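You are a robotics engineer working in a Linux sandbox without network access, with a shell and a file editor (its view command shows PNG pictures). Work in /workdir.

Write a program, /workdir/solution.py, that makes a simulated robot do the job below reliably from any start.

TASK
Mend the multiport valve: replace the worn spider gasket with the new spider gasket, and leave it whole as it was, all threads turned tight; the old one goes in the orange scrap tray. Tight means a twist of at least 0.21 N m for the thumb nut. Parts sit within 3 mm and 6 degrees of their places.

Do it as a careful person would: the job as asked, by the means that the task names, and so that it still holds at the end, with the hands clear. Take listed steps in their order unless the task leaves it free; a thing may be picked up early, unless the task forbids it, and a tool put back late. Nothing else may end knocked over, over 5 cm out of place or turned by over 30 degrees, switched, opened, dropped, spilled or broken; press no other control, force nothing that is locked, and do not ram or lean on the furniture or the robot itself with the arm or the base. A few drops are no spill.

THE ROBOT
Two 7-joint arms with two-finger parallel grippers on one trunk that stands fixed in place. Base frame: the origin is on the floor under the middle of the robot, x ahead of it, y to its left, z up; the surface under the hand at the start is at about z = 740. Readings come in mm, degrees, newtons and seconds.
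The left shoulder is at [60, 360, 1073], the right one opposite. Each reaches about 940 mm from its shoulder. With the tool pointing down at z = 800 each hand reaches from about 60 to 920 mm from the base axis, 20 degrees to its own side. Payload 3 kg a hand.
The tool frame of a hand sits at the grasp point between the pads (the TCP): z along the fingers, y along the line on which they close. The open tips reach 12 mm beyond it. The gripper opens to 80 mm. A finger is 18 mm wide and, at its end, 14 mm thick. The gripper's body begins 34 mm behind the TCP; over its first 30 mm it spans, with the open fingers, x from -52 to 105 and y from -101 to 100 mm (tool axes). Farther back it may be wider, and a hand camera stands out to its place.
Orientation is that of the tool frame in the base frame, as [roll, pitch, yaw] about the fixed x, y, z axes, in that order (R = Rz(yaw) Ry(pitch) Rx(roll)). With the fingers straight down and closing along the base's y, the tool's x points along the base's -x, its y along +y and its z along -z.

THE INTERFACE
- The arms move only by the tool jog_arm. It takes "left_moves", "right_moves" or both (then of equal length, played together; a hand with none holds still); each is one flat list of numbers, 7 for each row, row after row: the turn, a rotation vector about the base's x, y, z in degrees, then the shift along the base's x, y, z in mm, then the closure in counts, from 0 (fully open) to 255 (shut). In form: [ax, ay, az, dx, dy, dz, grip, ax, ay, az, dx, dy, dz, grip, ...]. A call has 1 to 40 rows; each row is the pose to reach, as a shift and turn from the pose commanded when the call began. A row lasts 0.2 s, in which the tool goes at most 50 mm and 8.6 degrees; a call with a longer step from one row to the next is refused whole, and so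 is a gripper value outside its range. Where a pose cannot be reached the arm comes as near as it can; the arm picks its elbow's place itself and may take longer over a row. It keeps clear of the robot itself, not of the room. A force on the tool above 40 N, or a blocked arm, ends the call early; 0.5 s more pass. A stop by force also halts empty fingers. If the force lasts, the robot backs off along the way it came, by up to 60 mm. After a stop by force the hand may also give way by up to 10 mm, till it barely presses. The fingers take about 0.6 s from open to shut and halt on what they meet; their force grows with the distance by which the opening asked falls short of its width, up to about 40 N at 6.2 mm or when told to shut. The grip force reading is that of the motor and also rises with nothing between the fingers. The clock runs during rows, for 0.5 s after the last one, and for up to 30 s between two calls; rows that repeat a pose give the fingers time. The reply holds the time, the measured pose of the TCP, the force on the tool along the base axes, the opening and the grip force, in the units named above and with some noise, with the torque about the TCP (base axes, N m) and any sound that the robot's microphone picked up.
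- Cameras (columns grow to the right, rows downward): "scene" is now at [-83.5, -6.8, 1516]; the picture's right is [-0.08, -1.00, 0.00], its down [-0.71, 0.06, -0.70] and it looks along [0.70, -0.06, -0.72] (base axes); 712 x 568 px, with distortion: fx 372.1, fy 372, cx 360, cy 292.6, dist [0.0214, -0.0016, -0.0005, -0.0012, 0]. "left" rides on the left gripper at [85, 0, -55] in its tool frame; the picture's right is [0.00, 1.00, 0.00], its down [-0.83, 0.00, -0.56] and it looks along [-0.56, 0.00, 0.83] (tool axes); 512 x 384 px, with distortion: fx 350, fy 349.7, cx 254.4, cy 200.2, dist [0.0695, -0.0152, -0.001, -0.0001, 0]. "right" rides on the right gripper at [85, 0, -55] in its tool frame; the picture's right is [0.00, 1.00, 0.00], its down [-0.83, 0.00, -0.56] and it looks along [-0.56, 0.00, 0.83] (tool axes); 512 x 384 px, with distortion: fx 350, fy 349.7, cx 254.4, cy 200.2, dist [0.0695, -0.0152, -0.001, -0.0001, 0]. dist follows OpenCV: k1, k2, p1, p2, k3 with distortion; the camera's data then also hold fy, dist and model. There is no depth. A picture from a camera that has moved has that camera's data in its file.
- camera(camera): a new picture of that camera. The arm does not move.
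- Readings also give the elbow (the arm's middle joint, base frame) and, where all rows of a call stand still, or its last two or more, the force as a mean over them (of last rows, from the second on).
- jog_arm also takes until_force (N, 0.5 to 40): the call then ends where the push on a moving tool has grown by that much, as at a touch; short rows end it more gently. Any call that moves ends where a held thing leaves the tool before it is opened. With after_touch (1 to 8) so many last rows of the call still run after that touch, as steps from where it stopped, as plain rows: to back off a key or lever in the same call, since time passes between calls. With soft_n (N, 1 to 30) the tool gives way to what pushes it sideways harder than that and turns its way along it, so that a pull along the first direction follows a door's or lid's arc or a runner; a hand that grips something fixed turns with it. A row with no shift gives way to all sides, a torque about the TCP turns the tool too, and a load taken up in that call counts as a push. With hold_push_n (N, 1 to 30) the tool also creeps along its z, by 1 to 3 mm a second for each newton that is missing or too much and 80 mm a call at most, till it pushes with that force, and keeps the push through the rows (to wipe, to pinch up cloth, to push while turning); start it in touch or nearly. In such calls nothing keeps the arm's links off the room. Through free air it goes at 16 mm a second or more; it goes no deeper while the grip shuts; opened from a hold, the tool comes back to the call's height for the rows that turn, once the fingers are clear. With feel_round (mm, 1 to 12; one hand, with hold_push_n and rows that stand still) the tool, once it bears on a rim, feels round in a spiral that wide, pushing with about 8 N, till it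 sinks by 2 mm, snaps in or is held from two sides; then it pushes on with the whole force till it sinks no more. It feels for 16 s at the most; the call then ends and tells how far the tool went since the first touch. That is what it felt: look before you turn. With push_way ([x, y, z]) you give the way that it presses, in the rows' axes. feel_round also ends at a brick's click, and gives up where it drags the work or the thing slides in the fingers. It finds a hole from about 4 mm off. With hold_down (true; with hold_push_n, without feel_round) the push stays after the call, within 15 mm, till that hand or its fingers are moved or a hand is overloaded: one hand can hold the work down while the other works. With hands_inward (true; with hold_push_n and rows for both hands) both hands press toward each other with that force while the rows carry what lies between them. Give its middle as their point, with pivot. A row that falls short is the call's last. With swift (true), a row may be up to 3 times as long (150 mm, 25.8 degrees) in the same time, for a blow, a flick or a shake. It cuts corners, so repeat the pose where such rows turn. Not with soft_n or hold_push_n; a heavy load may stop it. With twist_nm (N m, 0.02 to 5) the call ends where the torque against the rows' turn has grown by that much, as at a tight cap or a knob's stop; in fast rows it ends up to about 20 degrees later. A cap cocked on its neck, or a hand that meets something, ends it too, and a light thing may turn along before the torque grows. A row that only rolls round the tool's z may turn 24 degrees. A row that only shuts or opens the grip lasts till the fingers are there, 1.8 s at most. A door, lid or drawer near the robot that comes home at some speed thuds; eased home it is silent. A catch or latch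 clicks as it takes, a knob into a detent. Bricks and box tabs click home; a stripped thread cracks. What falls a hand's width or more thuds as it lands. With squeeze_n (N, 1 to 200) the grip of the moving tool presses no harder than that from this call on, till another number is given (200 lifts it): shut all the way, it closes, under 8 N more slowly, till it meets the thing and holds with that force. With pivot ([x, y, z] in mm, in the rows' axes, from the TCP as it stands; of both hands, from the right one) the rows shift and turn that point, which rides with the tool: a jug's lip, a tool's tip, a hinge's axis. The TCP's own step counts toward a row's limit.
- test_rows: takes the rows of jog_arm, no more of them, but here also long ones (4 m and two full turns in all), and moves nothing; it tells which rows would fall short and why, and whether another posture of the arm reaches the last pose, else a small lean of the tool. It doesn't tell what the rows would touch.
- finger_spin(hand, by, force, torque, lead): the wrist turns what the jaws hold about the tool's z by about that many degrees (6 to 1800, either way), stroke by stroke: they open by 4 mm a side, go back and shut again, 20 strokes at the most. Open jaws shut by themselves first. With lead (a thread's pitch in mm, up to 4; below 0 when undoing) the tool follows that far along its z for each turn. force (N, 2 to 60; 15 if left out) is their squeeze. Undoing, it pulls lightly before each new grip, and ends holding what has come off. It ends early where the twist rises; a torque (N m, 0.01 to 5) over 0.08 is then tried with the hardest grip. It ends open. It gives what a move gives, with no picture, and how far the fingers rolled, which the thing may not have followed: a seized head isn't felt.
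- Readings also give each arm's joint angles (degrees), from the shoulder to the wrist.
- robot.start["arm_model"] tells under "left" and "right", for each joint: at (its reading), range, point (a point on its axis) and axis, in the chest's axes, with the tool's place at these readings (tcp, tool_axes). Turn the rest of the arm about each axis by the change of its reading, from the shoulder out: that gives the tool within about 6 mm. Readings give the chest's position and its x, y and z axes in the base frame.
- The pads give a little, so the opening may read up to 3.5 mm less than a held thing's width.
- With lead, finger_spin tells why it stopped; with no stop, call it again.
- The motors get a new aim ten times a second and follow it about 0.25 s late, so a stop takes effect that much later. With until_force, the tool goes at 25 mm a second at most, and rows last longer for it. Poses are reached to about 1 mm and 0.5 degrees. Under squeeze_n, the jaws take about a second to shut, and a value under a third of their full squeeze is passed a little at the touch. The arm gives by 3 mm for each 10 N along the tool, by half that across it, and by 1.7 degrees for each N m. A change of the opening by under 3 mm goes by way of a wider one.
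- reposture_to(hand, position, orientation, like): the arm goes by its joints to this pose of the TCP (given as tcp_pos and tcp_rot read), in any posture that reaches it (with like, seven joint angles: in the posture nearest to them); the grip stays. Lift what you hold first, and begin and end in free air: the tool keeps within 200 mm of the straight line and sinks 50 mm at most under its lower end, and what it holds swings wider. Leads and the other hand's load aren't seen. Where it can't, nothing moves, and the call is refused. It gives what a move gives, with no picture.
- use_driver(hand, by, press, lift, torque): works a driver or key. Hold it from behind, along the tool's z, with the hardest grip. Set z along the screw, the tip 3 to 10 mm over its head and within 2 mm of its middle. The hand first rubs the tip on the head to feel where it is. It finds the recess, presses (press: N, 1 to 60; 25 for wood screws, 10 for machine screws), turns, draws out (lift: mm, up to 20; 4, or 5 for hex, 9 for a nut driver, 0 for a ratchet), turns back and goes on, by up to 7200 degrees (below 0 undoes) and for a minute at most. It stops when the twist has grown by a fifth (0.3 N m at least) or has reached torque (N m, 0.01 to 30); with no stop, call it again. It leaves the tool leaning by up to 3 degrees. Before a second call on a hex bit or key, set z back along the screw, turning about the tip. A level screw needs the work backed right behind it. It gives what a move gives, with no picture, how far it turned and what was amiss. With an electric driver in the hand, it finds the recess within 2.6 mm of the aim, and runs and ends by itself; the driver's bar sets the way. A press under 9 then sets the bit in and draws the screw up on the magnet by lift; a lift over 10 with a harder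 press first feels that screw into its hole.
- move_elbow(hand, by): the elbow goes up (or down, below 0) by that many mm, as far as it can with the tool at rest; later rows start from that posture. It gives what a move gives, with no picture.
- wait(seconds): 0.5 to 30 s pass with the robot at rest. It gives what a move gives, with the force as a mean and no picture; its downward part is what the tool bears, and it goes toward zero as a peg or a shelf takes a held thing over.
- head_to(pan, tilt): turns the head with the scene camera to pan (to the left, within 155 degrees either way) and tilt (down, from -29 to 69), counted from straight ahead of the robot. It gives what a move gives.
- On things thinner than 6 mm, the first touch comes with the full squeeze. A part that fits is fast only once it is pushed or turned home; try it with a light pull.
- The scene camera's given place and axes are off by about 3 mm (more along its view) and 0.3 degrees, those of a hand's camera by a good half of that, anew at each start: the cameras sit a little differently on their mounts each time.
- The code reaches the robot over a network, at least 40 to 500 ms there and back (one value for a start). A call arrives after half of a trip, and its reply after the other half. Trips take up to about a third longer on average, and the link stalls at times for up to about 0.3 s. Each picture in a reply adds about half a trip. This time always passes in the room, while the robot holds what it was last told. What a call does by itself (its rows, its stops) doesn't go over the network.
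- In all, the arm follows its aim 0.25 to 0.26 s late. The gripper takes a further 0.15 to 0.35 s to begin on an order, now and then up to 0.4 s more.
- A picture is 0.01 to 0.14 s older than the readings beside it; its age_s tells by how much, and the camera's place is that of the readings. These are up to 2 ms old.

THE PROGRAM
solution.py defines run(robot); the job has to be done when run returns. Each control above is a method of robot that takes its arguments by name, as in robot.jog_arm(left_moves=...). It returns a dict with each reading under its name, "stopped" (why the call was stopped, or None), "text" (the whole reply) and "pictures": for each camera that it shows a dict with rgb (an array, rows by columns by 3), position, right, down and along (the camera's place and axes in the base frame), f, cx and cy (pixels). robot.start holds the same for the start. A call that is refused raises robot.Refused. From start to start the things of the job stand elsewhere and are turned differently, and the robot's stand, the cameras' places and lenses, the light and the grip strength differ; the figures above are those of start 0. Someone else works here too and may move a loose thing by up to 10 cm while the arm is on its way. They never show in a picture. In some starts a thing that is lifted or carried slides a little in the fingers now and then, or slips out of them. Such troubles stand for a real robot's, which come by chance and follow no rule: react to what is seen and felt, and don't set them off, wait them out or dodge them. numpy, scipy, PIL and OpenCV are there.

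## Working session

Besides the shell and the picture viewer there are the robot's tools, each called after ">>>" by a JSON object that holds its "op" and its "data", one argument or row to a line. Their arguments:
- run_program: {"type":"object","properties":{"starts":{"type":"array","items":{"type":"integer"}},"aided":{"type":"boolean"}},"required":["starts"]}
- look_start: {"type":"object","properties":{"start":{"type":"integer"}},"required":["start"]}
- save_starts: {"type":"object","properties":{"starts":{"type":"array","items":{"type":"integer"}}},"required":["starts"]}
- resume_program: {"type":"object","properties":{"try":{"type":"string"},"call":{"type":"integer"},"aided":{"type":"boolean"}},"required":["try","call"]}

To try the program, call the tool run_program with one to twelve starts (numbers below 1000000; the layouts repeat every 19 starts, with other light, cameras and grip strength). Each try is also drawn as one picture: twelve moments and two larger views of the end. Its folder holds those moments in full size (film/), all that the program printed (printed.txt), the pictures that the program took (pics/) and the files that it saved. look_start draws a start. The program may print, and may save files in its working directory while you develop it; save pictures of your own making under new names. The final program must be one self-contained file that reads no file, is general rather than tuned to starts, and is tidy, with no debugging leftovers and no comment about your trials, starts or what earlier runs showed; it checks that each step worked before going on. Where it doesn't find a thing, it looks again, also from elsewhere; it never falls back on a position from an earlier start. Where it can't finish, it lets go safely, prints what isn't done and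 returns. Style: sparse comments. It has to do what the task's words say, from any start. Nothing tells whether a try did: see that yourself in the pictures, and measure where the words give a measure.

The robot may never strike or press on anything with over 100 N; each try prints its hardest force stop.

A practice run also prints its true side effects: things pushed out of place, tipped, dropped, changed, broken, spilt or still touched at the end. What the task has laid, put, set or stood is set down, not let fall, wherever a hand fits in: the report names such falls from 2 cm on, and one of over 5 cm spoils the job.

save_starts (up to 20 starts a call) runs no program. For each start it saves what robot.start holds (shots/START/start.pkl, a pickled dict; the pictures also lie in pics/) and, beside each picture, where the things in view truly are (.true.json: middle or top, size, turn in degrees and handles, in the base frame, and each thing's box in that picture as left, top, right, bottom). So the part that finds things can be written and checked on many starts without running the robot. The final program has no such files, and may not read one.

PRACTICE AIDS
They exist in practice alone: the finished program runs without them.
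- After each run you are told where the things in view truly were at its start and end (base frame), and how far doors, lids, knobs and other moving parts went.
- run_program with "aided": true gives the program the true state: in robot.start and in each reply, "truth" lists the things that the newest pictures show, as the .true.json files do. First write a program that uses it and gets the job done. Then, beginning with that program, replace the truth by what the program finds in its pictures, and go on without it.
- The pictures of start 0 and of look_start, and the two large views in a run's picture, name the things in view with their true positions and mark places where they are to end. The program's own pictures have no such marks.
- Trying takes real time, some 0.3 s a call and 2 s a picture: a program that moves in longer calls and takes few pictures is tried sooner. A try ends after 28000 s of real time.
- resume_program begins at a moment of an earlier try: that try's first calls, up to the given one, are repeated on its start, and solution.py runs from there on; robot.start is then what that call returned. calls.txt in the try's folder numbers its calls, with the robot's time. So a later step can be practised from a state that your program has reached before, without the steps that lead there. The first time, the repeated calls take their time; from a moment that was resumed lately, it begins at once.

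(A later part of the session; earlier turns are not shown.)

```bash
cd /workdir && wc -l src/*.py dev/*.py dev/*.sh && cat src/a_head.py src/b_vis.py
```

```text
    87 src/a_head.py
   243 src/b_vis.py
   130 src/c_parts.py
   128 src/d_arm.py
   500 src/e_job.py
    14 dev/e1.py
    27 dev/e2.py
    26 dev/e3.py
    11 dev/e4.py
    24 dev/e5.py
    35 dev/e6.py
    19 dev/e7.py
    21 dev/e8.py
    66 dev/e9.py
    25 dev/geo.py
    73 dev/lib0.py
    69 dev/lib1.py
    76 dev/mock.py
    13 dev/mont.py
    36 dev/proxy.py
   112 dev/t.py
    71 dev/tail.py
    16 dev/v1.py
    10 dev/v2.py
     9 dev/v3.py
    30 dev/v4.py
     5 dev/v5.py
    38 dev/v6.py
    16 dev/v7.py
    29 dev/v8.py
     8 dev/v9.py
    12 dev/w1.py
    16 dev/w2.py
     5 dev/w3.py
    12 dev/w4.py
    18 dev/w5.py
     6 dev/x1.py
    21 dev/x2.py
     4 dev/build.sh
     8 dev/resume.sh
  2069 total
"""Replace the spider gasket of a multiport valve.

Lengths are in mm and angles in degrees. A pose is a 4 x 4 matrix. A part's frame has its origin
on its axis at its foot; the valve's frame lies on the table with x toward the FILTER mark.
"""
import cv2
import numpy as np
from scipy.interpolate import RegularGridInterpolator
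from scipy.ndimage import map_coordinates
from scipy.spatial.transform import Rotation

UP = np.array([0.0, 0.0, 1.0])


# ---------------------------------------------------------------- geometry

def polar(r, angle, z=0.0):
    a = np.radians(angle)
    return np.array([r * np.cos(a), r * np.sin(a), z])


def wrap(angle, period=360.0):
    return (angle + period / 2) % period - period / 2


def pose_at(p, yaw=0.0):
    T = np.eye(4)
    T[:3, :3] = Rotation.from_euler('z', yaw, degrees=True).as_matrix()
    T[:3, 3] = p
    return T


def tool_at(p, yaw=0.0, lean=0.0):
    """Fingers down, closing across the heading yaw; lean tips them toward that heading."""
    T = pose_at(p)
    T[:3, :3] = Rotation.from_euler('ZY', [yaw, 180 - lean], degrees=True).as_matrix()
    return T


def nudge(v):
    T = pose_at(v[:3])
    T[:3, :3] = Rotation.from_rotvec(v[3:], degrees=True).as_matrix()
    return T


def inv(T):
    return np.linalg.inv(T)


def apply(T, P):
    return np.asarray(P, float) @ T[:3, :3].T + T[:3, 3]


def yaw_of(T):
    return np.degrees(np.arctan2(-T[0, 1], T[1, 1]))


def tilt_of(T):
    return np.degrees(np.arccos(np.clip(T[2, 2], -1, 1)))


def flat(v):
    return float(np.hypot(v[0], v[1]))


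def apart(A, B):
    return flat(A[:3, 3] - B[:3, 3])


def raised(T, height):
    return pose_at(UP * height) @ T


def placed(posts, T):
    """Posts are upright cylinders (x, y, radius, top) that stand for a thing's bulk."""
    posts = np.array(posts, float)
    posts[:, [0, 1, 3]] = apply(T, posts[:, [0, 1, 3]])
    return posts


def beside(points, posts):
    return np.linalg.norm(points[:, None, :2] - posts[:, :2], axis=2) - posts[:, 2]


def clearance(points, posts):
    return np.maximum(beside(points, posts), points[:, None, 2] - posts[:, 3]).min()


# ---------------------------------------------------------------- outlines

class Wall:
    """An upright wall from z0 to z1 (None: that edge is left out); the cue is higher inside it."""

    def __init__(self, points, normals, z0, z1, cue):
        self.points, self.normals = np.asarray(points, float), np.asarray(normals, float)
        self.z0, self.z1, self.cue = z0, z1, cue

    def outline(self, eye):
        """Points on its silhouette, with the way along it and the way out."""
        faces = ((eye[:2] - self.points) * self.normals).sum(1) > 0
        P, N = np.zeros((0, 3)), np.zeros((0, 3))
        for z, outward in ((self.z0, -1), (self.z1, 1)):
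            if z is not None:
                shown = faces != ((eye[2] - z) * outward > 0)
                P = np.vstack([P, np.c_[self.points, np.full(len(faces), z)][shown]])
                N = np.vstack([N, np.c_[self.normals, np.zeros(len(faces))][shown]])
        return P, np.cross(UP, N), N


class Rod:
    """The two flanks of an upright cylinder."""

    def __init__(self, r, z0, z1, cue):
        self.r, self.z, self.cue = r, np.linspace(z0, z1, 10), cue

    def outline(self, eye):
        toward = np.degrees(np.arctan2(eye[1], eye[0]))
        aside = np.degrees(np.arccos(min(1.0, self.r / max(flat(eye), 1e-6))))
        N = np.array([polar(1, toward + s * aside) for s in (-1, 1) for _ in self.z])
        return N * self.r + np.outer(np.tile(self.z, 2), UP), np.tile(UP, (len(N), 1)), N


class Line:
    """A straight edge of a sheet."""

    def __init__(self, a, b, normal, cue):
        self.points, self.normal, self.cue = np.linspace(a, b, 40), normal, cue

    def outline(self, eye):
        along = self.points[1] - self.points[0]
        return self.points, np.tile(along / np.linalg.norm(along), (40, 1)), np.tile(self.normal, (40, 1))


def arc(r, z0, z1, cue, centre=(0, 0, 0), span=(0, 360), inward=False, gap=3.0):
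    count = max(2, int(np.radians(span[1] - span[0]) * r / gap))
    a = np.radians(span[0] + (np.arange(count) + 0.5) / count * (span[1] - span[0]))
    N = np.c_[np.cos(a), np.sin(a)]
    return Wall(N * r + centre[:2], -N if inward else N, z0, z1, cue)


def sides(corners, z0, z1, cue, turn=0.0, gap=3.0):
    """Straight walls through the corners, with the inside on their left."""
    corners = np.asarray(corners, float) @ pose_at(0, turn)[:2, :2].T
    points, normals = [], []
    for a, b in zip(corners, corners[1:]):
        length = flat(b - a)
        count = max(1, int(length / gap))
        points += [a + (b - a) * (i + 0.5) / count for i in range(count)]
        normals += [np.array([b[1] - a[1], a[0] - b[0]]) / length] * count
    return Wall(points, normals, z0, z1, cue)


def bar(x0, x1, half, z0, z1, cue, turn=0.0, gap=3.0):
    return [sides([(x0, -half), (x1, -half)], z0, z1, cue, turn, gap),
            sides([(x1, half), (x0, half)], z0, z1, cue, turn, gap)]


# ---------------------------------------------------------------- pictures

def camera_pose(picture):
    T = pose_at(picture['position'])
    u, _, vt = np.linalg.svd(np.array([picture[k] for k in ('right', 'down', 'along')], float).T)
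    T[:3, :3] = u @ vt
    return T


class View:
    """A picture. mount is the correction to its camera's place, shared by that camera's pictures."""

    def __init__(self, picture, mount, tool=None, opening=80.0):
        self.rgb = cv2.GaussianBlur(np.asarray(picture['rgb'], np.float32), (0, 0), 0.7)
        self.given = camera_pose(picture)
        self.focal = np.array([picture['f'], picture.get('fy', picture['f'])], float)
        self.centre = np.array([picture['cx'], picture['cy']], float)
        self.dist = np.asarray(picture.get('dist', np.zeros(5)), float)
        self.mount, self.tool, self.cues = mount, tool, {}
        self.clear = np.zeros(self.rgb.shape[:2], np.uint8)
        self.clear[3:-3, 3:-3] = 1
        if tool is not None:
            for s in (-1, 1):
                finger = [(x, s * (opening / 2 + y), z) for x in (-10, 10)
                          for y, z in ((-1.5, 13), (15, 13), (15, -4), (-1.5, -30), (34, -30))]
                hull = cv2.convexHull(self.project(apply(tool, finger)).round().astype(np.int32))
                cv2.fillConvexPoly(self.clear, hull, 0)

    @property
    def camera(self):
        return self.given @ nudge(self.mount)

    def project(self, P, camera=None):
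        q = apply(inv(self.camera if camera is None else camera), P)
        x, y = np.clip(q[..., :2] / np.maximum(q[..., 2:], 1.0), -1.6, 1.6).T
        k1, k2, p1, p2, k3 = self.dist
        r2 = x * x + y * y
        k = 1 + r2 * (k1 + r2 * (k2 + r2 * k3))
        return np.stack([x * k + 2 * p1 * x * y + p2 * (r2 + 2 * x * x),
                         y * k + 2 * p2 * x * y + p1 * (r2 + 2 * y * y)]).T * self.focal + self.centre

    def cue(self, name):
        if name not in self.cues:
            r, g, b = np.moveaxis(self.rgb, 2, 0)
            total = r + g + b + 30
            self.cues[name] = {
                'red': lambda: (r - g) / total * 1.5,
                'blue': lambda: (b - np.maximum(r, g)) / total * 1.5,
                'cool': lambda: (b - r) / total * 1.5,
                'warm': lambda: (r - b) / total * 1.5,
                'pale': lambda: np.sqrt(b / 255),
            }[name]()
        return self.cues[name]

    def sample(self, image, uv):
        return map_coordinates(image, [uv[..., 1], uv[..., 0]], order=1, mode='nearest')

    def sees(self, uv):
        return map_coordinates(self.clear, [uv[..., 1], uv[..., 0]], order=0, mode='constant') > 0

    def overhead(self, name, centre, half, cell):
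        """The cue on the level plane through centre, and where it is seen; x runs along the rows."""
        ticks = np.arange(-int(half / cell), int(half / cell) + 1) * cell
        x, y = np.meshgrid(ticks, ticks)
        uv = self.project(np.c_[x.ravel(), y.ravel(), np.zeros(x.size)] + centre).reshape(x.shape + (2,))
        return self.sample(self.cue(name), uv).astype(np.float32), self.sees(uv)


def edges(view, model, pose, reach):
    """Model points, their normals in the picture and the edges found within reach pixels."""
    eye = apply(inv(pose), view.camera[:3, 3])
    steps = np.arange(-reach - 1, reach + 1.01, 0.5)
    near = np.arange(-2.5, 2.51, 0.5)
    found = []
    for shape in model:
        P, T, N = shape.outline(eye)
        uv = view.project(apply(pose, P))
        along = view.project(apply(pose, P + 0.2 * T)) - uv
        n = np.c_[along[:, 1], -along[:, 0]] / (np.linalg.norm(along, axis=1)[:, None] + 1e-9)
        n *= np.where(((view.project(apply(pose, P + 0.2 * N)) - uv) * n).sum(1) < 0, -1, 1)[:, None]
        seen = view.sees(uv + 3 * n) & view.sees(uv - 3 * n)
        P, uv, n, each = P[seen], uv[seen], n[seen], np.arange(seen.sum())
        line = uv[:, None] + steps[:, None] * n[:, None]
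        profile = view.sample(view.cue(shape.cue), line)
        drop = (profile[:, :-4] - profile[:, 4:]) * view.sees(line[:, 2:-2])
        i = np.argmax(drop * (1 - 0.5 * (steps[2:-2] / reach) ** 2), 1)
        strength = ((drop[each, i] - 0.025) / 0.04).clip(0, 1)
        # The cue picks the edge; the plain colour step places it without bias.
        line = line[each, i + 2][:, None] + near[:, None] * n[:, None]
        colour = np.dstack([view.sample(view.rgb[..., k], line) for k in range(3)])
        level = (colour * (colour[:, :1] - colour[:, -1:])).sum(2)
        drop = level[:, :-2] - level[:, 2:]
        i = drop[:, 1:-1].argmax(1) + 1
        a, b, c = (drop[each, i + k] for k in (-1, 0, 1))
        rest = 0.25 * ((a - c) / np.minimum(a - 2 * b + c, -1e-6)).clip(-1, 1)
        found.append(np.c_[P, n, line[each, i + 1] + rest[:, None] * n, strength])
    return np.vstack(found)


def fit(views, model, pose, slack, frame=None, mounts=(), reaches=(10, 6, 4, 2.5, 2.5)):
    """The pose that lays the model on the edges in the views, and the share of it that agrees.

    slack is the expected error along and about the axes of frame; mounts are refined as well.
    """
    frame = pose if frame is None else frame
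    spread = np.concatenate([slack] + [[1.8, 1.8, 1.8, 0.18, 0.18, 0.18]] * len(mounts))
    x = np.concatenate([np.zeros(6)] + list(mounts))

    def moved(v):
        for i, mount in enumerate(mounts):
            mount[:] = v[6 * i + 6:6 * i + 12]
        return frame @ nudge(v[:6]) @ inv(frame) @ pose

    def misses(v):
        T = moved(v)
        return np.concatenate([((view.project(apply(T, e[:, :3])) - e[:, 5:7]) * e[:, 3:5]).sum(1)
                               for view, e in zip(views, found)])

    for reach in reaches:
        found = [edges(view, model, moved(x), reach) for view in views]
        strength = np.concatenate([e[:, 7] for e in found])
        if len(strength) < 12:
            return moved(x), 0.0
        r = misses(x)
        J = np.array([misses(x + 1e-3 * d) - r for d in np.eye(len(x))]).T / 1e-3
        step = np.zeros(len(x))
        for scale in np.geomspace(reach / 2, max(0.6, reach / 5), 8):
            w = strength / (1 + ((r + J @ step) / scale) ** 2) ** 2
            step = -np.linalg.solve(J.T @ (J * w[:, None]) + np.diag(1 / spread ** 2), J.T @ (w * r) + x / spread ** 2)
        x = x + step
    return moved(x), float(np.mean((np.abs(misses(x)) < 1.3) & (strength > 0.5)))


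def search(view, model, guess, radius, turns, cell=1.5, count=1):
    """Likely upright poses within radius of guess, best first, by matching edge directions."""
    eye = view.camera[:3, 3]
    shapes = [s.outline(apply(inv(guess), eye))[0] for s in model]
    level = guess[2, 3] + np.vstack(shapes)[:, 2].mean()
    centre = np.array([guess[0, 3], guess[1, 3], level])
    size = int((np.linalg.norm(np.vstack(shapes)[:, :2], axis=1).max() + 30) / cell)
    half = (int(radius / cell) + size + 0.5) * cell
    slopes = {}
    for name in {s.cue for s in model}:
        image, seen = view.overhead(name, centre, half, cell)
        image = cv2.GaussianBlur(image, (0, 0), 1.0)
        g = np.dstack([cv2.Sobel(image, cv2.CV_32F, 1, 0), cv2.Sobel(image, cv2.CV_32F, 0, 1)]) / 8
        g *= (cv2.erode(seen.astype(np.uint8), np.ones((3, 3))) / (np.linalg.norm(g, axis=2) + 0.03))[..., None]
        slopes[name] = g.astype(np.float32)
    best = None
    for turn in turns:
        T = guess @ pose_at(0, turn)
        stamps = {name: np.zeros((2 * size + 1, 2 * size + 1, 2), np.float32) for name in slopes}
        total = 0
        for shape in model:
            P, _, N = shape.outline(apply(inv(T), eye))
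            ray = apply(T, P) - eye
            at = (eye + ray * ((level - eye[2]) / ray[:, 2:]) - centre)[:, :2] / cell
            i, j = (at.round().astype(int) + size).clip(0, 2 * size).T
            np.add.at(stamps[shape.cue], (j, i), -(N @ T[:3, :3].T)[:, :2])
            total += len(P)
        score = sum(cv2.matchTemplate(slopes[k], stamps[k], cv2.TM_CCORR) for k in slopes) / total
        if best is None:
            best, best_turn = score, np.full(score.shape, float(turn))
        best_turn[score > best] = turn
        best = np.maximum(best, score)
    poses = []
    for _ in range(count):
        j, i = np.unravel_index(best.argmax(), best.shape)
        shift = (np.array([i, j]) - best.shape[0] // 2) * cell
        poses.append((pose_at([*shift, 0]) @ guess @ pose_at(0, best_turn[j, i]), float(best[j, i])))
        cv2.circle(best, (int(i), int(j)), int(20 / cell), -1, -1)
    return poses
```

```bash
cd /workdir && cat src/c_parts.py src/d_arm.py
```

```text
# ---------------------------------------------------------------- the parts' shapes

NUT_ANGLES = (0, 125, -125)
STUD_CIRCLE = 92.0
NUT_TOP = 130.0
SPOKES = range(0, 360, 72)

VALVE = [arc(69.3, 109.6, 109.6, 'pale')]
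VALVE += [arc(14.3, 116.7, 129.8, 'blue', polar(STUD_CIRCLE, a), gap=2) for a in NUT_ANGLES]

HANDLE = (bar(-100, -16, 10.3, 7.5, 21.2, 'red') + bar(-8, 8, 13.9, 1, 23.8, 'red', gap=2)
          + [sides([(-103.6, 6), (-103.6, -6)], 2, 21.2, 'red', gap=1.5),
             sides([(14, -7.3), (31.8, 0), (14, 7.3)], 13.2, 23.8, 'red', gap=2)]
          + [arc(6, 1, 23.8, 'red', (7.9, s * 7.9), sorted((s * 20, s * 90)), gap=2) for s in (-1, 1)])
HANDLE_HELD = (bar(-70, -16, 10.1, 7.5, 21.2, 'red', gap=1.5)
               + [sides([(-12.8, -6), (-12.8, 6)], 23, 23, 'pale', gap=0.6)])

NUT = [arc(14.3, 20.7, 33.8, 'blue', gap=1.5), Rod(14.6, 21.5, 33, 'blue')]
NUT_HELD = [arc(14.6, 20.7, None, 'blue', gap=1), Rod(9, 0.5, 11, 'warm'), arc(8.8, 0, None, 'warm', gap=0.7)]

COVER = [arc(69.3, 21.6, 21.6, 'pale')]
for angle in NUT_ANGLES:
    COVER += bar(77, 99, 13, 0, 8, 'cool', angle, gap=1.5) + [sides([(104, -8), (104, 8)], 0, 8, 'cool', angle, 1.5)]
COVER_HELD = COVER + [sides([(-52.2, 19.8), (-56.3, 19.8)], 21.6, 21.6, 'blue', gap=0.3),
                      sides([(-56.3, -20.2), (-52.2, -20.2)], 21.6, 21.6, 'blue', gap=0.3)]

ROTOR = [arc(62.9, None, 11.8, 'pale', gap=2), arc(55.5, 14.4, 22.6, 'blue', span=(157, 203), gap=1.5),
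         sides([(-47.4, -22.8), (-25.6, -11.9), (-25.6, 11.9), (-47.4, 22.8)], 14.4, 22.6, 'blue', gap=1.5)]

GASKET = [arc(62.3, 1, 7.1, 'cool')]
for angle in SPOKES:
    GASKET += bar(16, 52, 3.2, 1, 7.1, 'cool', angle)
    GASKET += [arc(55.1, 1, 7.1, 'cool', span=(angle + 7, angle + 65), inward=True),
               arc(12.9, 1, 7.1, 'cool', span=(angle + 20, angle + 52))]

TRAY = [sides([(87, -72), (87, 72)], 2, 25, 'red', angle, gap=5) for angle in range(0, 360, 90)]

LEAFLET = [Line((0, -210, 2), (0, 210, 2), (-1, 0, 0), 'pale')]
LEAFLET += [Line((0, 210 * s, 2), (45, 210 * s, 125), (0, s, 0), 'pale') for s in (-1, 1)]


BODY_POSTS = [(0, 0, 73, 88), (0, 88, 30, 75), (0, -88, 30, 75)]
BODY_POSTS += [(*polar(STUD_CIRCLE, a)[:2], r, top) for a in NUT_ANGLES for r, top in ((16, 88), (5, 109))]
BOARD_POSTS = [(0, 0, 100, 0)]
LEAFLET_POSTS = [(20 * k + 20, y, 25, 54 * k + 54) for k in range(5) for y in range(-210, 211, 30)]


# ---------------------------------------------------------------- the loose things

class Thing:
    """Something that can be seen, and that someone may move."""
    symmetry = 360
    slack = (4, 4, 0.5, 0.3, 0.3, 4)
    sure = 0.6

    def __init__(self, name, pose=None):
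        self.name, self.pose, self.fitted = name, pose, False


class Tray(Thing):
    outline, symmetry, sure, floor = TRAY, 90, 0.4, 4
    posts = [(x, y, 62, 25) for x in (-44, 44) for y in (-44, 44)]


class Part(Thing):
    """A part of the valve.

    grips are (place, yaw) on it; jaws is the opening to come with, width the one that it reads.
    entry is how far over its seat it first meets the valve, play how much too high it may sit.
    slide is how it may shift in the fingers, in the tool's axes.
    """
    leans, parked = (0, 12, 22), (0,)
    slide = (3, 0.4, 3, 0.2, 3, 0.5)
    play = 2.0

    def __init__(self, name, seat=None):
        super().__init__(name, seat)
        self.seat, self.fitted, self.grip = seat, seat is not None, None

    @property
    def height(self):
        return max(post[3] for post in self.posts)

    @property
    def size(self):
        return sum(post[2] ** 2 for post in self.posts)


class Handle(Part):
    outline, outline_held, parked = HANDLE, HANDLE_HELD, (0, 45, -45, 90, -90)
    posts = [(x, 0, 14, 24) for x in range(-92, 21, 16)]
    grips, jaws, width = [((0, 0, 14.5), 0)], 45, 25.4
    level, entry, play = 137.2, 14, 2.5


class Nut(Part):
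    outline, symmetry, leans = NUT, 30, (0, -30)
    slack, slide = (4, 4, 0.3, 0.01, 0.01, 0.01), (3, 0.4, 3, 0.2, 3, 0.01)
    posts = [(0, 0, 15, 34)]
    grips, jaws, width = [((0, 0, 24), 0)], 41, 28.6
    level, entry, play = 103.0, 6, 2.5
    pitch, run = 1.25, 7.0

    @property
    def outline_held(self):
        return NUT_HELD if self.grip[2, 0] > -0.25 else NUT_HELD[:1]


class Cover(Part):
    outline, outline_held = COVER, COVER_HELD
    slide = (3, 0.4, 3, 0.2, 3, 3)
    posts = [(0, 0, 73, 22), (0, 0, 22, 47)] + [(*polar(90, a)[:2], 17, 8) for a in NUT_ANGLES]
    grips, jaws, width = [((0, 0, 41), 0)], 62, 43.5
    level, entry = 88.0, 48


class Rotor(Part):
    outline = outline_held = ROTOR
    posts = [(0, 0, 62, 21), (0, 0, 14, 38), (0, 0, 9, 84)]
    grips, jaws, width = [((0, 0, 79), 90), ((0, 0, 79), -90)], 34, 16.7
    level, entry = 67.0, 22


class Gasket(Part):
    outline = outline_held = GASKET
    symmetry, slack = 72, (4, 4, 3, 3, 3, 4)
    posts = [(0, 0, 62, 7)]
    grips, jaws, width = [((32, 0, 12.5), 180)], 18, 6.0
    level, entry = 60.0, 28


# ---------------------------------------------------------------- arms

HAND = np.array([(x, y, z) for y in np.linspace(-101, 101, 19) for x, z in ((-20, -34.5), (0, -34.5), (20, -34.5),
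                                                                           (-32, -60), (32, -60))]
                + [(x, y, z) for x, z in ((-53, -43), (-37, -43), (70, -47), (88, -47), (106, -47))
                   for y in (-14, 0, 14)])


def fingers(jaws):
    return np.array([(x, s * (jaws / 2 + y), z) for x in (-9, 9) for s in (-1, 1)
                     for y, z in ((0, 12), (14, 12), (16, -8), (30, -28))])


class Mishap(Exception):
    """A step has not worked."""


class Arm:
    """One arm. It keeps the commanded place, yaw and lean; the yaw is not wrapped."""

    def __init__(self, robot, side):
        self.robot, self.side = robot, side
        self.sign = 1 if side == 'left' else -1
        self.shoulder = np.array([60.0, 360.0 * self.sign, 1073.0])
        self.mount = np.zeros(6)
        self.reply = robot.start
        self.jaws, self.load = 80.0, None
        self.eye = inv(self.tool) @ camera_pose(robot.start['pictures'][side])
        self.sync()

    def reading(self, name):
        return np.array(self.reply[f'{self.side}_{name}'], float)

    @property
    def tool(self):
        T = pose_at(self.reading('tcp_pos'))
        T[:3, :3] = Rotation.from_euler('xyz', self.reading('tcp_rot'), degrees=True).as_matrix()
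        return T

    @property
    def opening(self):
        return float(self.reading('grip_width'))

    @property
    def bulk(self):
        """Points on the hand and on the underside of its load, in the tool frame."""
        if self.load is None:
            return np.vstack([HAND, fingers(80), fingers(20)])
        rim = [polar(r, a) + (x, y, 0) for x, y, r, _ in self.load.posts for a in range(0, 360, 30)]
        return np.vstack([HAND, fingers(self.load.width), apply(inv(self.load.grip), rim)])

    def bearing(self, p):
        return np.degrees(np.arctan2(p[1] - self.shoulder[1], p[0] - self.shoulder[0]))

    def yaw_range(self, p):
        """The yaws that the wrist allows with the fingers down."""
        return self.bearing(p) + np.array([-195.0, 103.0] if self.sign > 0 else [-103.0, 195.0])

    def spare(self, T):
        """How much reach is left at a tool pose."""
        d = T[:3, 3] - self.shoulder
        along = d @ T[:3, 2]
        return 716 - np.hypot(np.sqrt(max(d @ d - along ** 2, 0)) - 88, along - 207)

    def aim(self, T):
        """A tool pose as place, yaw and lean."""
        middle = self.yaw_range(T[:3, 3]).mean()
        yaw = middle + wrap(yaw_of(T) - middle)
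        return T[:3, 3].copy(), yaw, np.degrees(np.arctan2(T[:3, 2] @ polar(1, yaw), -T[2, 2]))

    def sync(self):
        self.p, yaw, self.lean = self.aim(self.tool)
        near = self.bearing(self.p) + self.sign * self.reading('joint angles')[6]
        self.yaw, self.turn = near + wrap(yaw - near), self.tool[:3, :3]

    def encode(self, rows):
        numbers, last = [], np.zeros(3)
        for p, yaw, lean, jaws in rows:
            v = Rotation.from_matrix(tool_at(0, yaw, lean)[:3, :3] @ self.turn.T).as_rotvec(degrees=True)
            other = v * (1 - 360 / max(np.linalg.norm(v), 1e-6))
            last = min(v, other, key=lambda u: np.linalg.norm(u - last))
            numbers += [*last, *(p - self.p), np.clip(255 * (1 - jaws / 80), 0, 255)]
        return {f'{self.side}_moves': [float(x) for x in numbers]}

    def play(self, rows, **options):
        """Runs rows of (place, yaw, lean, jaws); tells whether they ran without a stop."""
        for i in range(0, len(rows), 40):
            self.reply = self.robot.jog_arm(**self.encode(rows[i:i + 40]), **options)
            p, self.yaw, self.lean, self.jaws = rows[i:i + 40][-1]
            self.p, self.turn = np.array(p, float), tool_at(0, self.yaw, self.lean)[:3, :3]
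            stopped = bool(self.reply['stopped'])
            if stopped or 'out of reach' in self.reply['text'] or 'hold_push_n' in options:
                self.sync()
            if self.load and self.opening < 0.5 * self.load.width:
                raise Mishap(f'the {self.load.name} has slipped out')
            if stopped:
                return False
        return True

    def leg(self, rows, p=None, yaw=None, lean=None, jaws=None, step=45.0, turn=8.0, rest=0):
        """rows, followed by a straight leg and some rows at rest."""
        start = rows[-1] if rows else (self.p, self.yaw, self.lean, self.jaws)
        end = [old if new is None else new for old, new in zip(start, (p, yaw, lean, jaws))]
        shift, swing, tip = np.asarray(end[0], float) - start[0], end[1] - start[1], end[2] - start[2]
        n = max(1, int(np.ceil(max(np.linalg.norm(shift) / step, np.hypot(swing, tip) / turn) - 1e-6)))
        return rows + [(start[0] + shift * f, start[1] + swing * f, start[2] + tip * f, end[3])
                       for f in [(i + 1) / n for i in range(n)] + [1.0] * rest]

    def go(self, p=None, yaw=None, lean=None, jaws=None, step=45.0, turn=8.0, rest=0, **options):
        return self.play(self.leg([], p, yaw, lean, jaws, step, turn, rest), **options)

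    def settle(self, T):
        """Corrects the measured pose of the tool to T."""
        for _ in range(2):
            miss = inv(T) @ self.tool
            self.sync()
            if np.linalg.norm(miss[:3, 3]) < 0.7 and max(tilt_of(miss), abs(yaw_of(miss))) < 0.45:
                return
            self.go(*self.aim(T), step=15, rest=1)

    def snap(self):
        picture = self.robot.camera(camera=self.side)['pictures'][self.side]
        return View(picture, self.mount, camera_pose(picture) @ inv(self.eye), self.opening)

    def viewpoint(self, target, distance, yaw, lean=0.0):
        return tool_at(target - apply(tool_at(0, yaw, lean) @ self.eye, UP * distance), yaw, lean)
```

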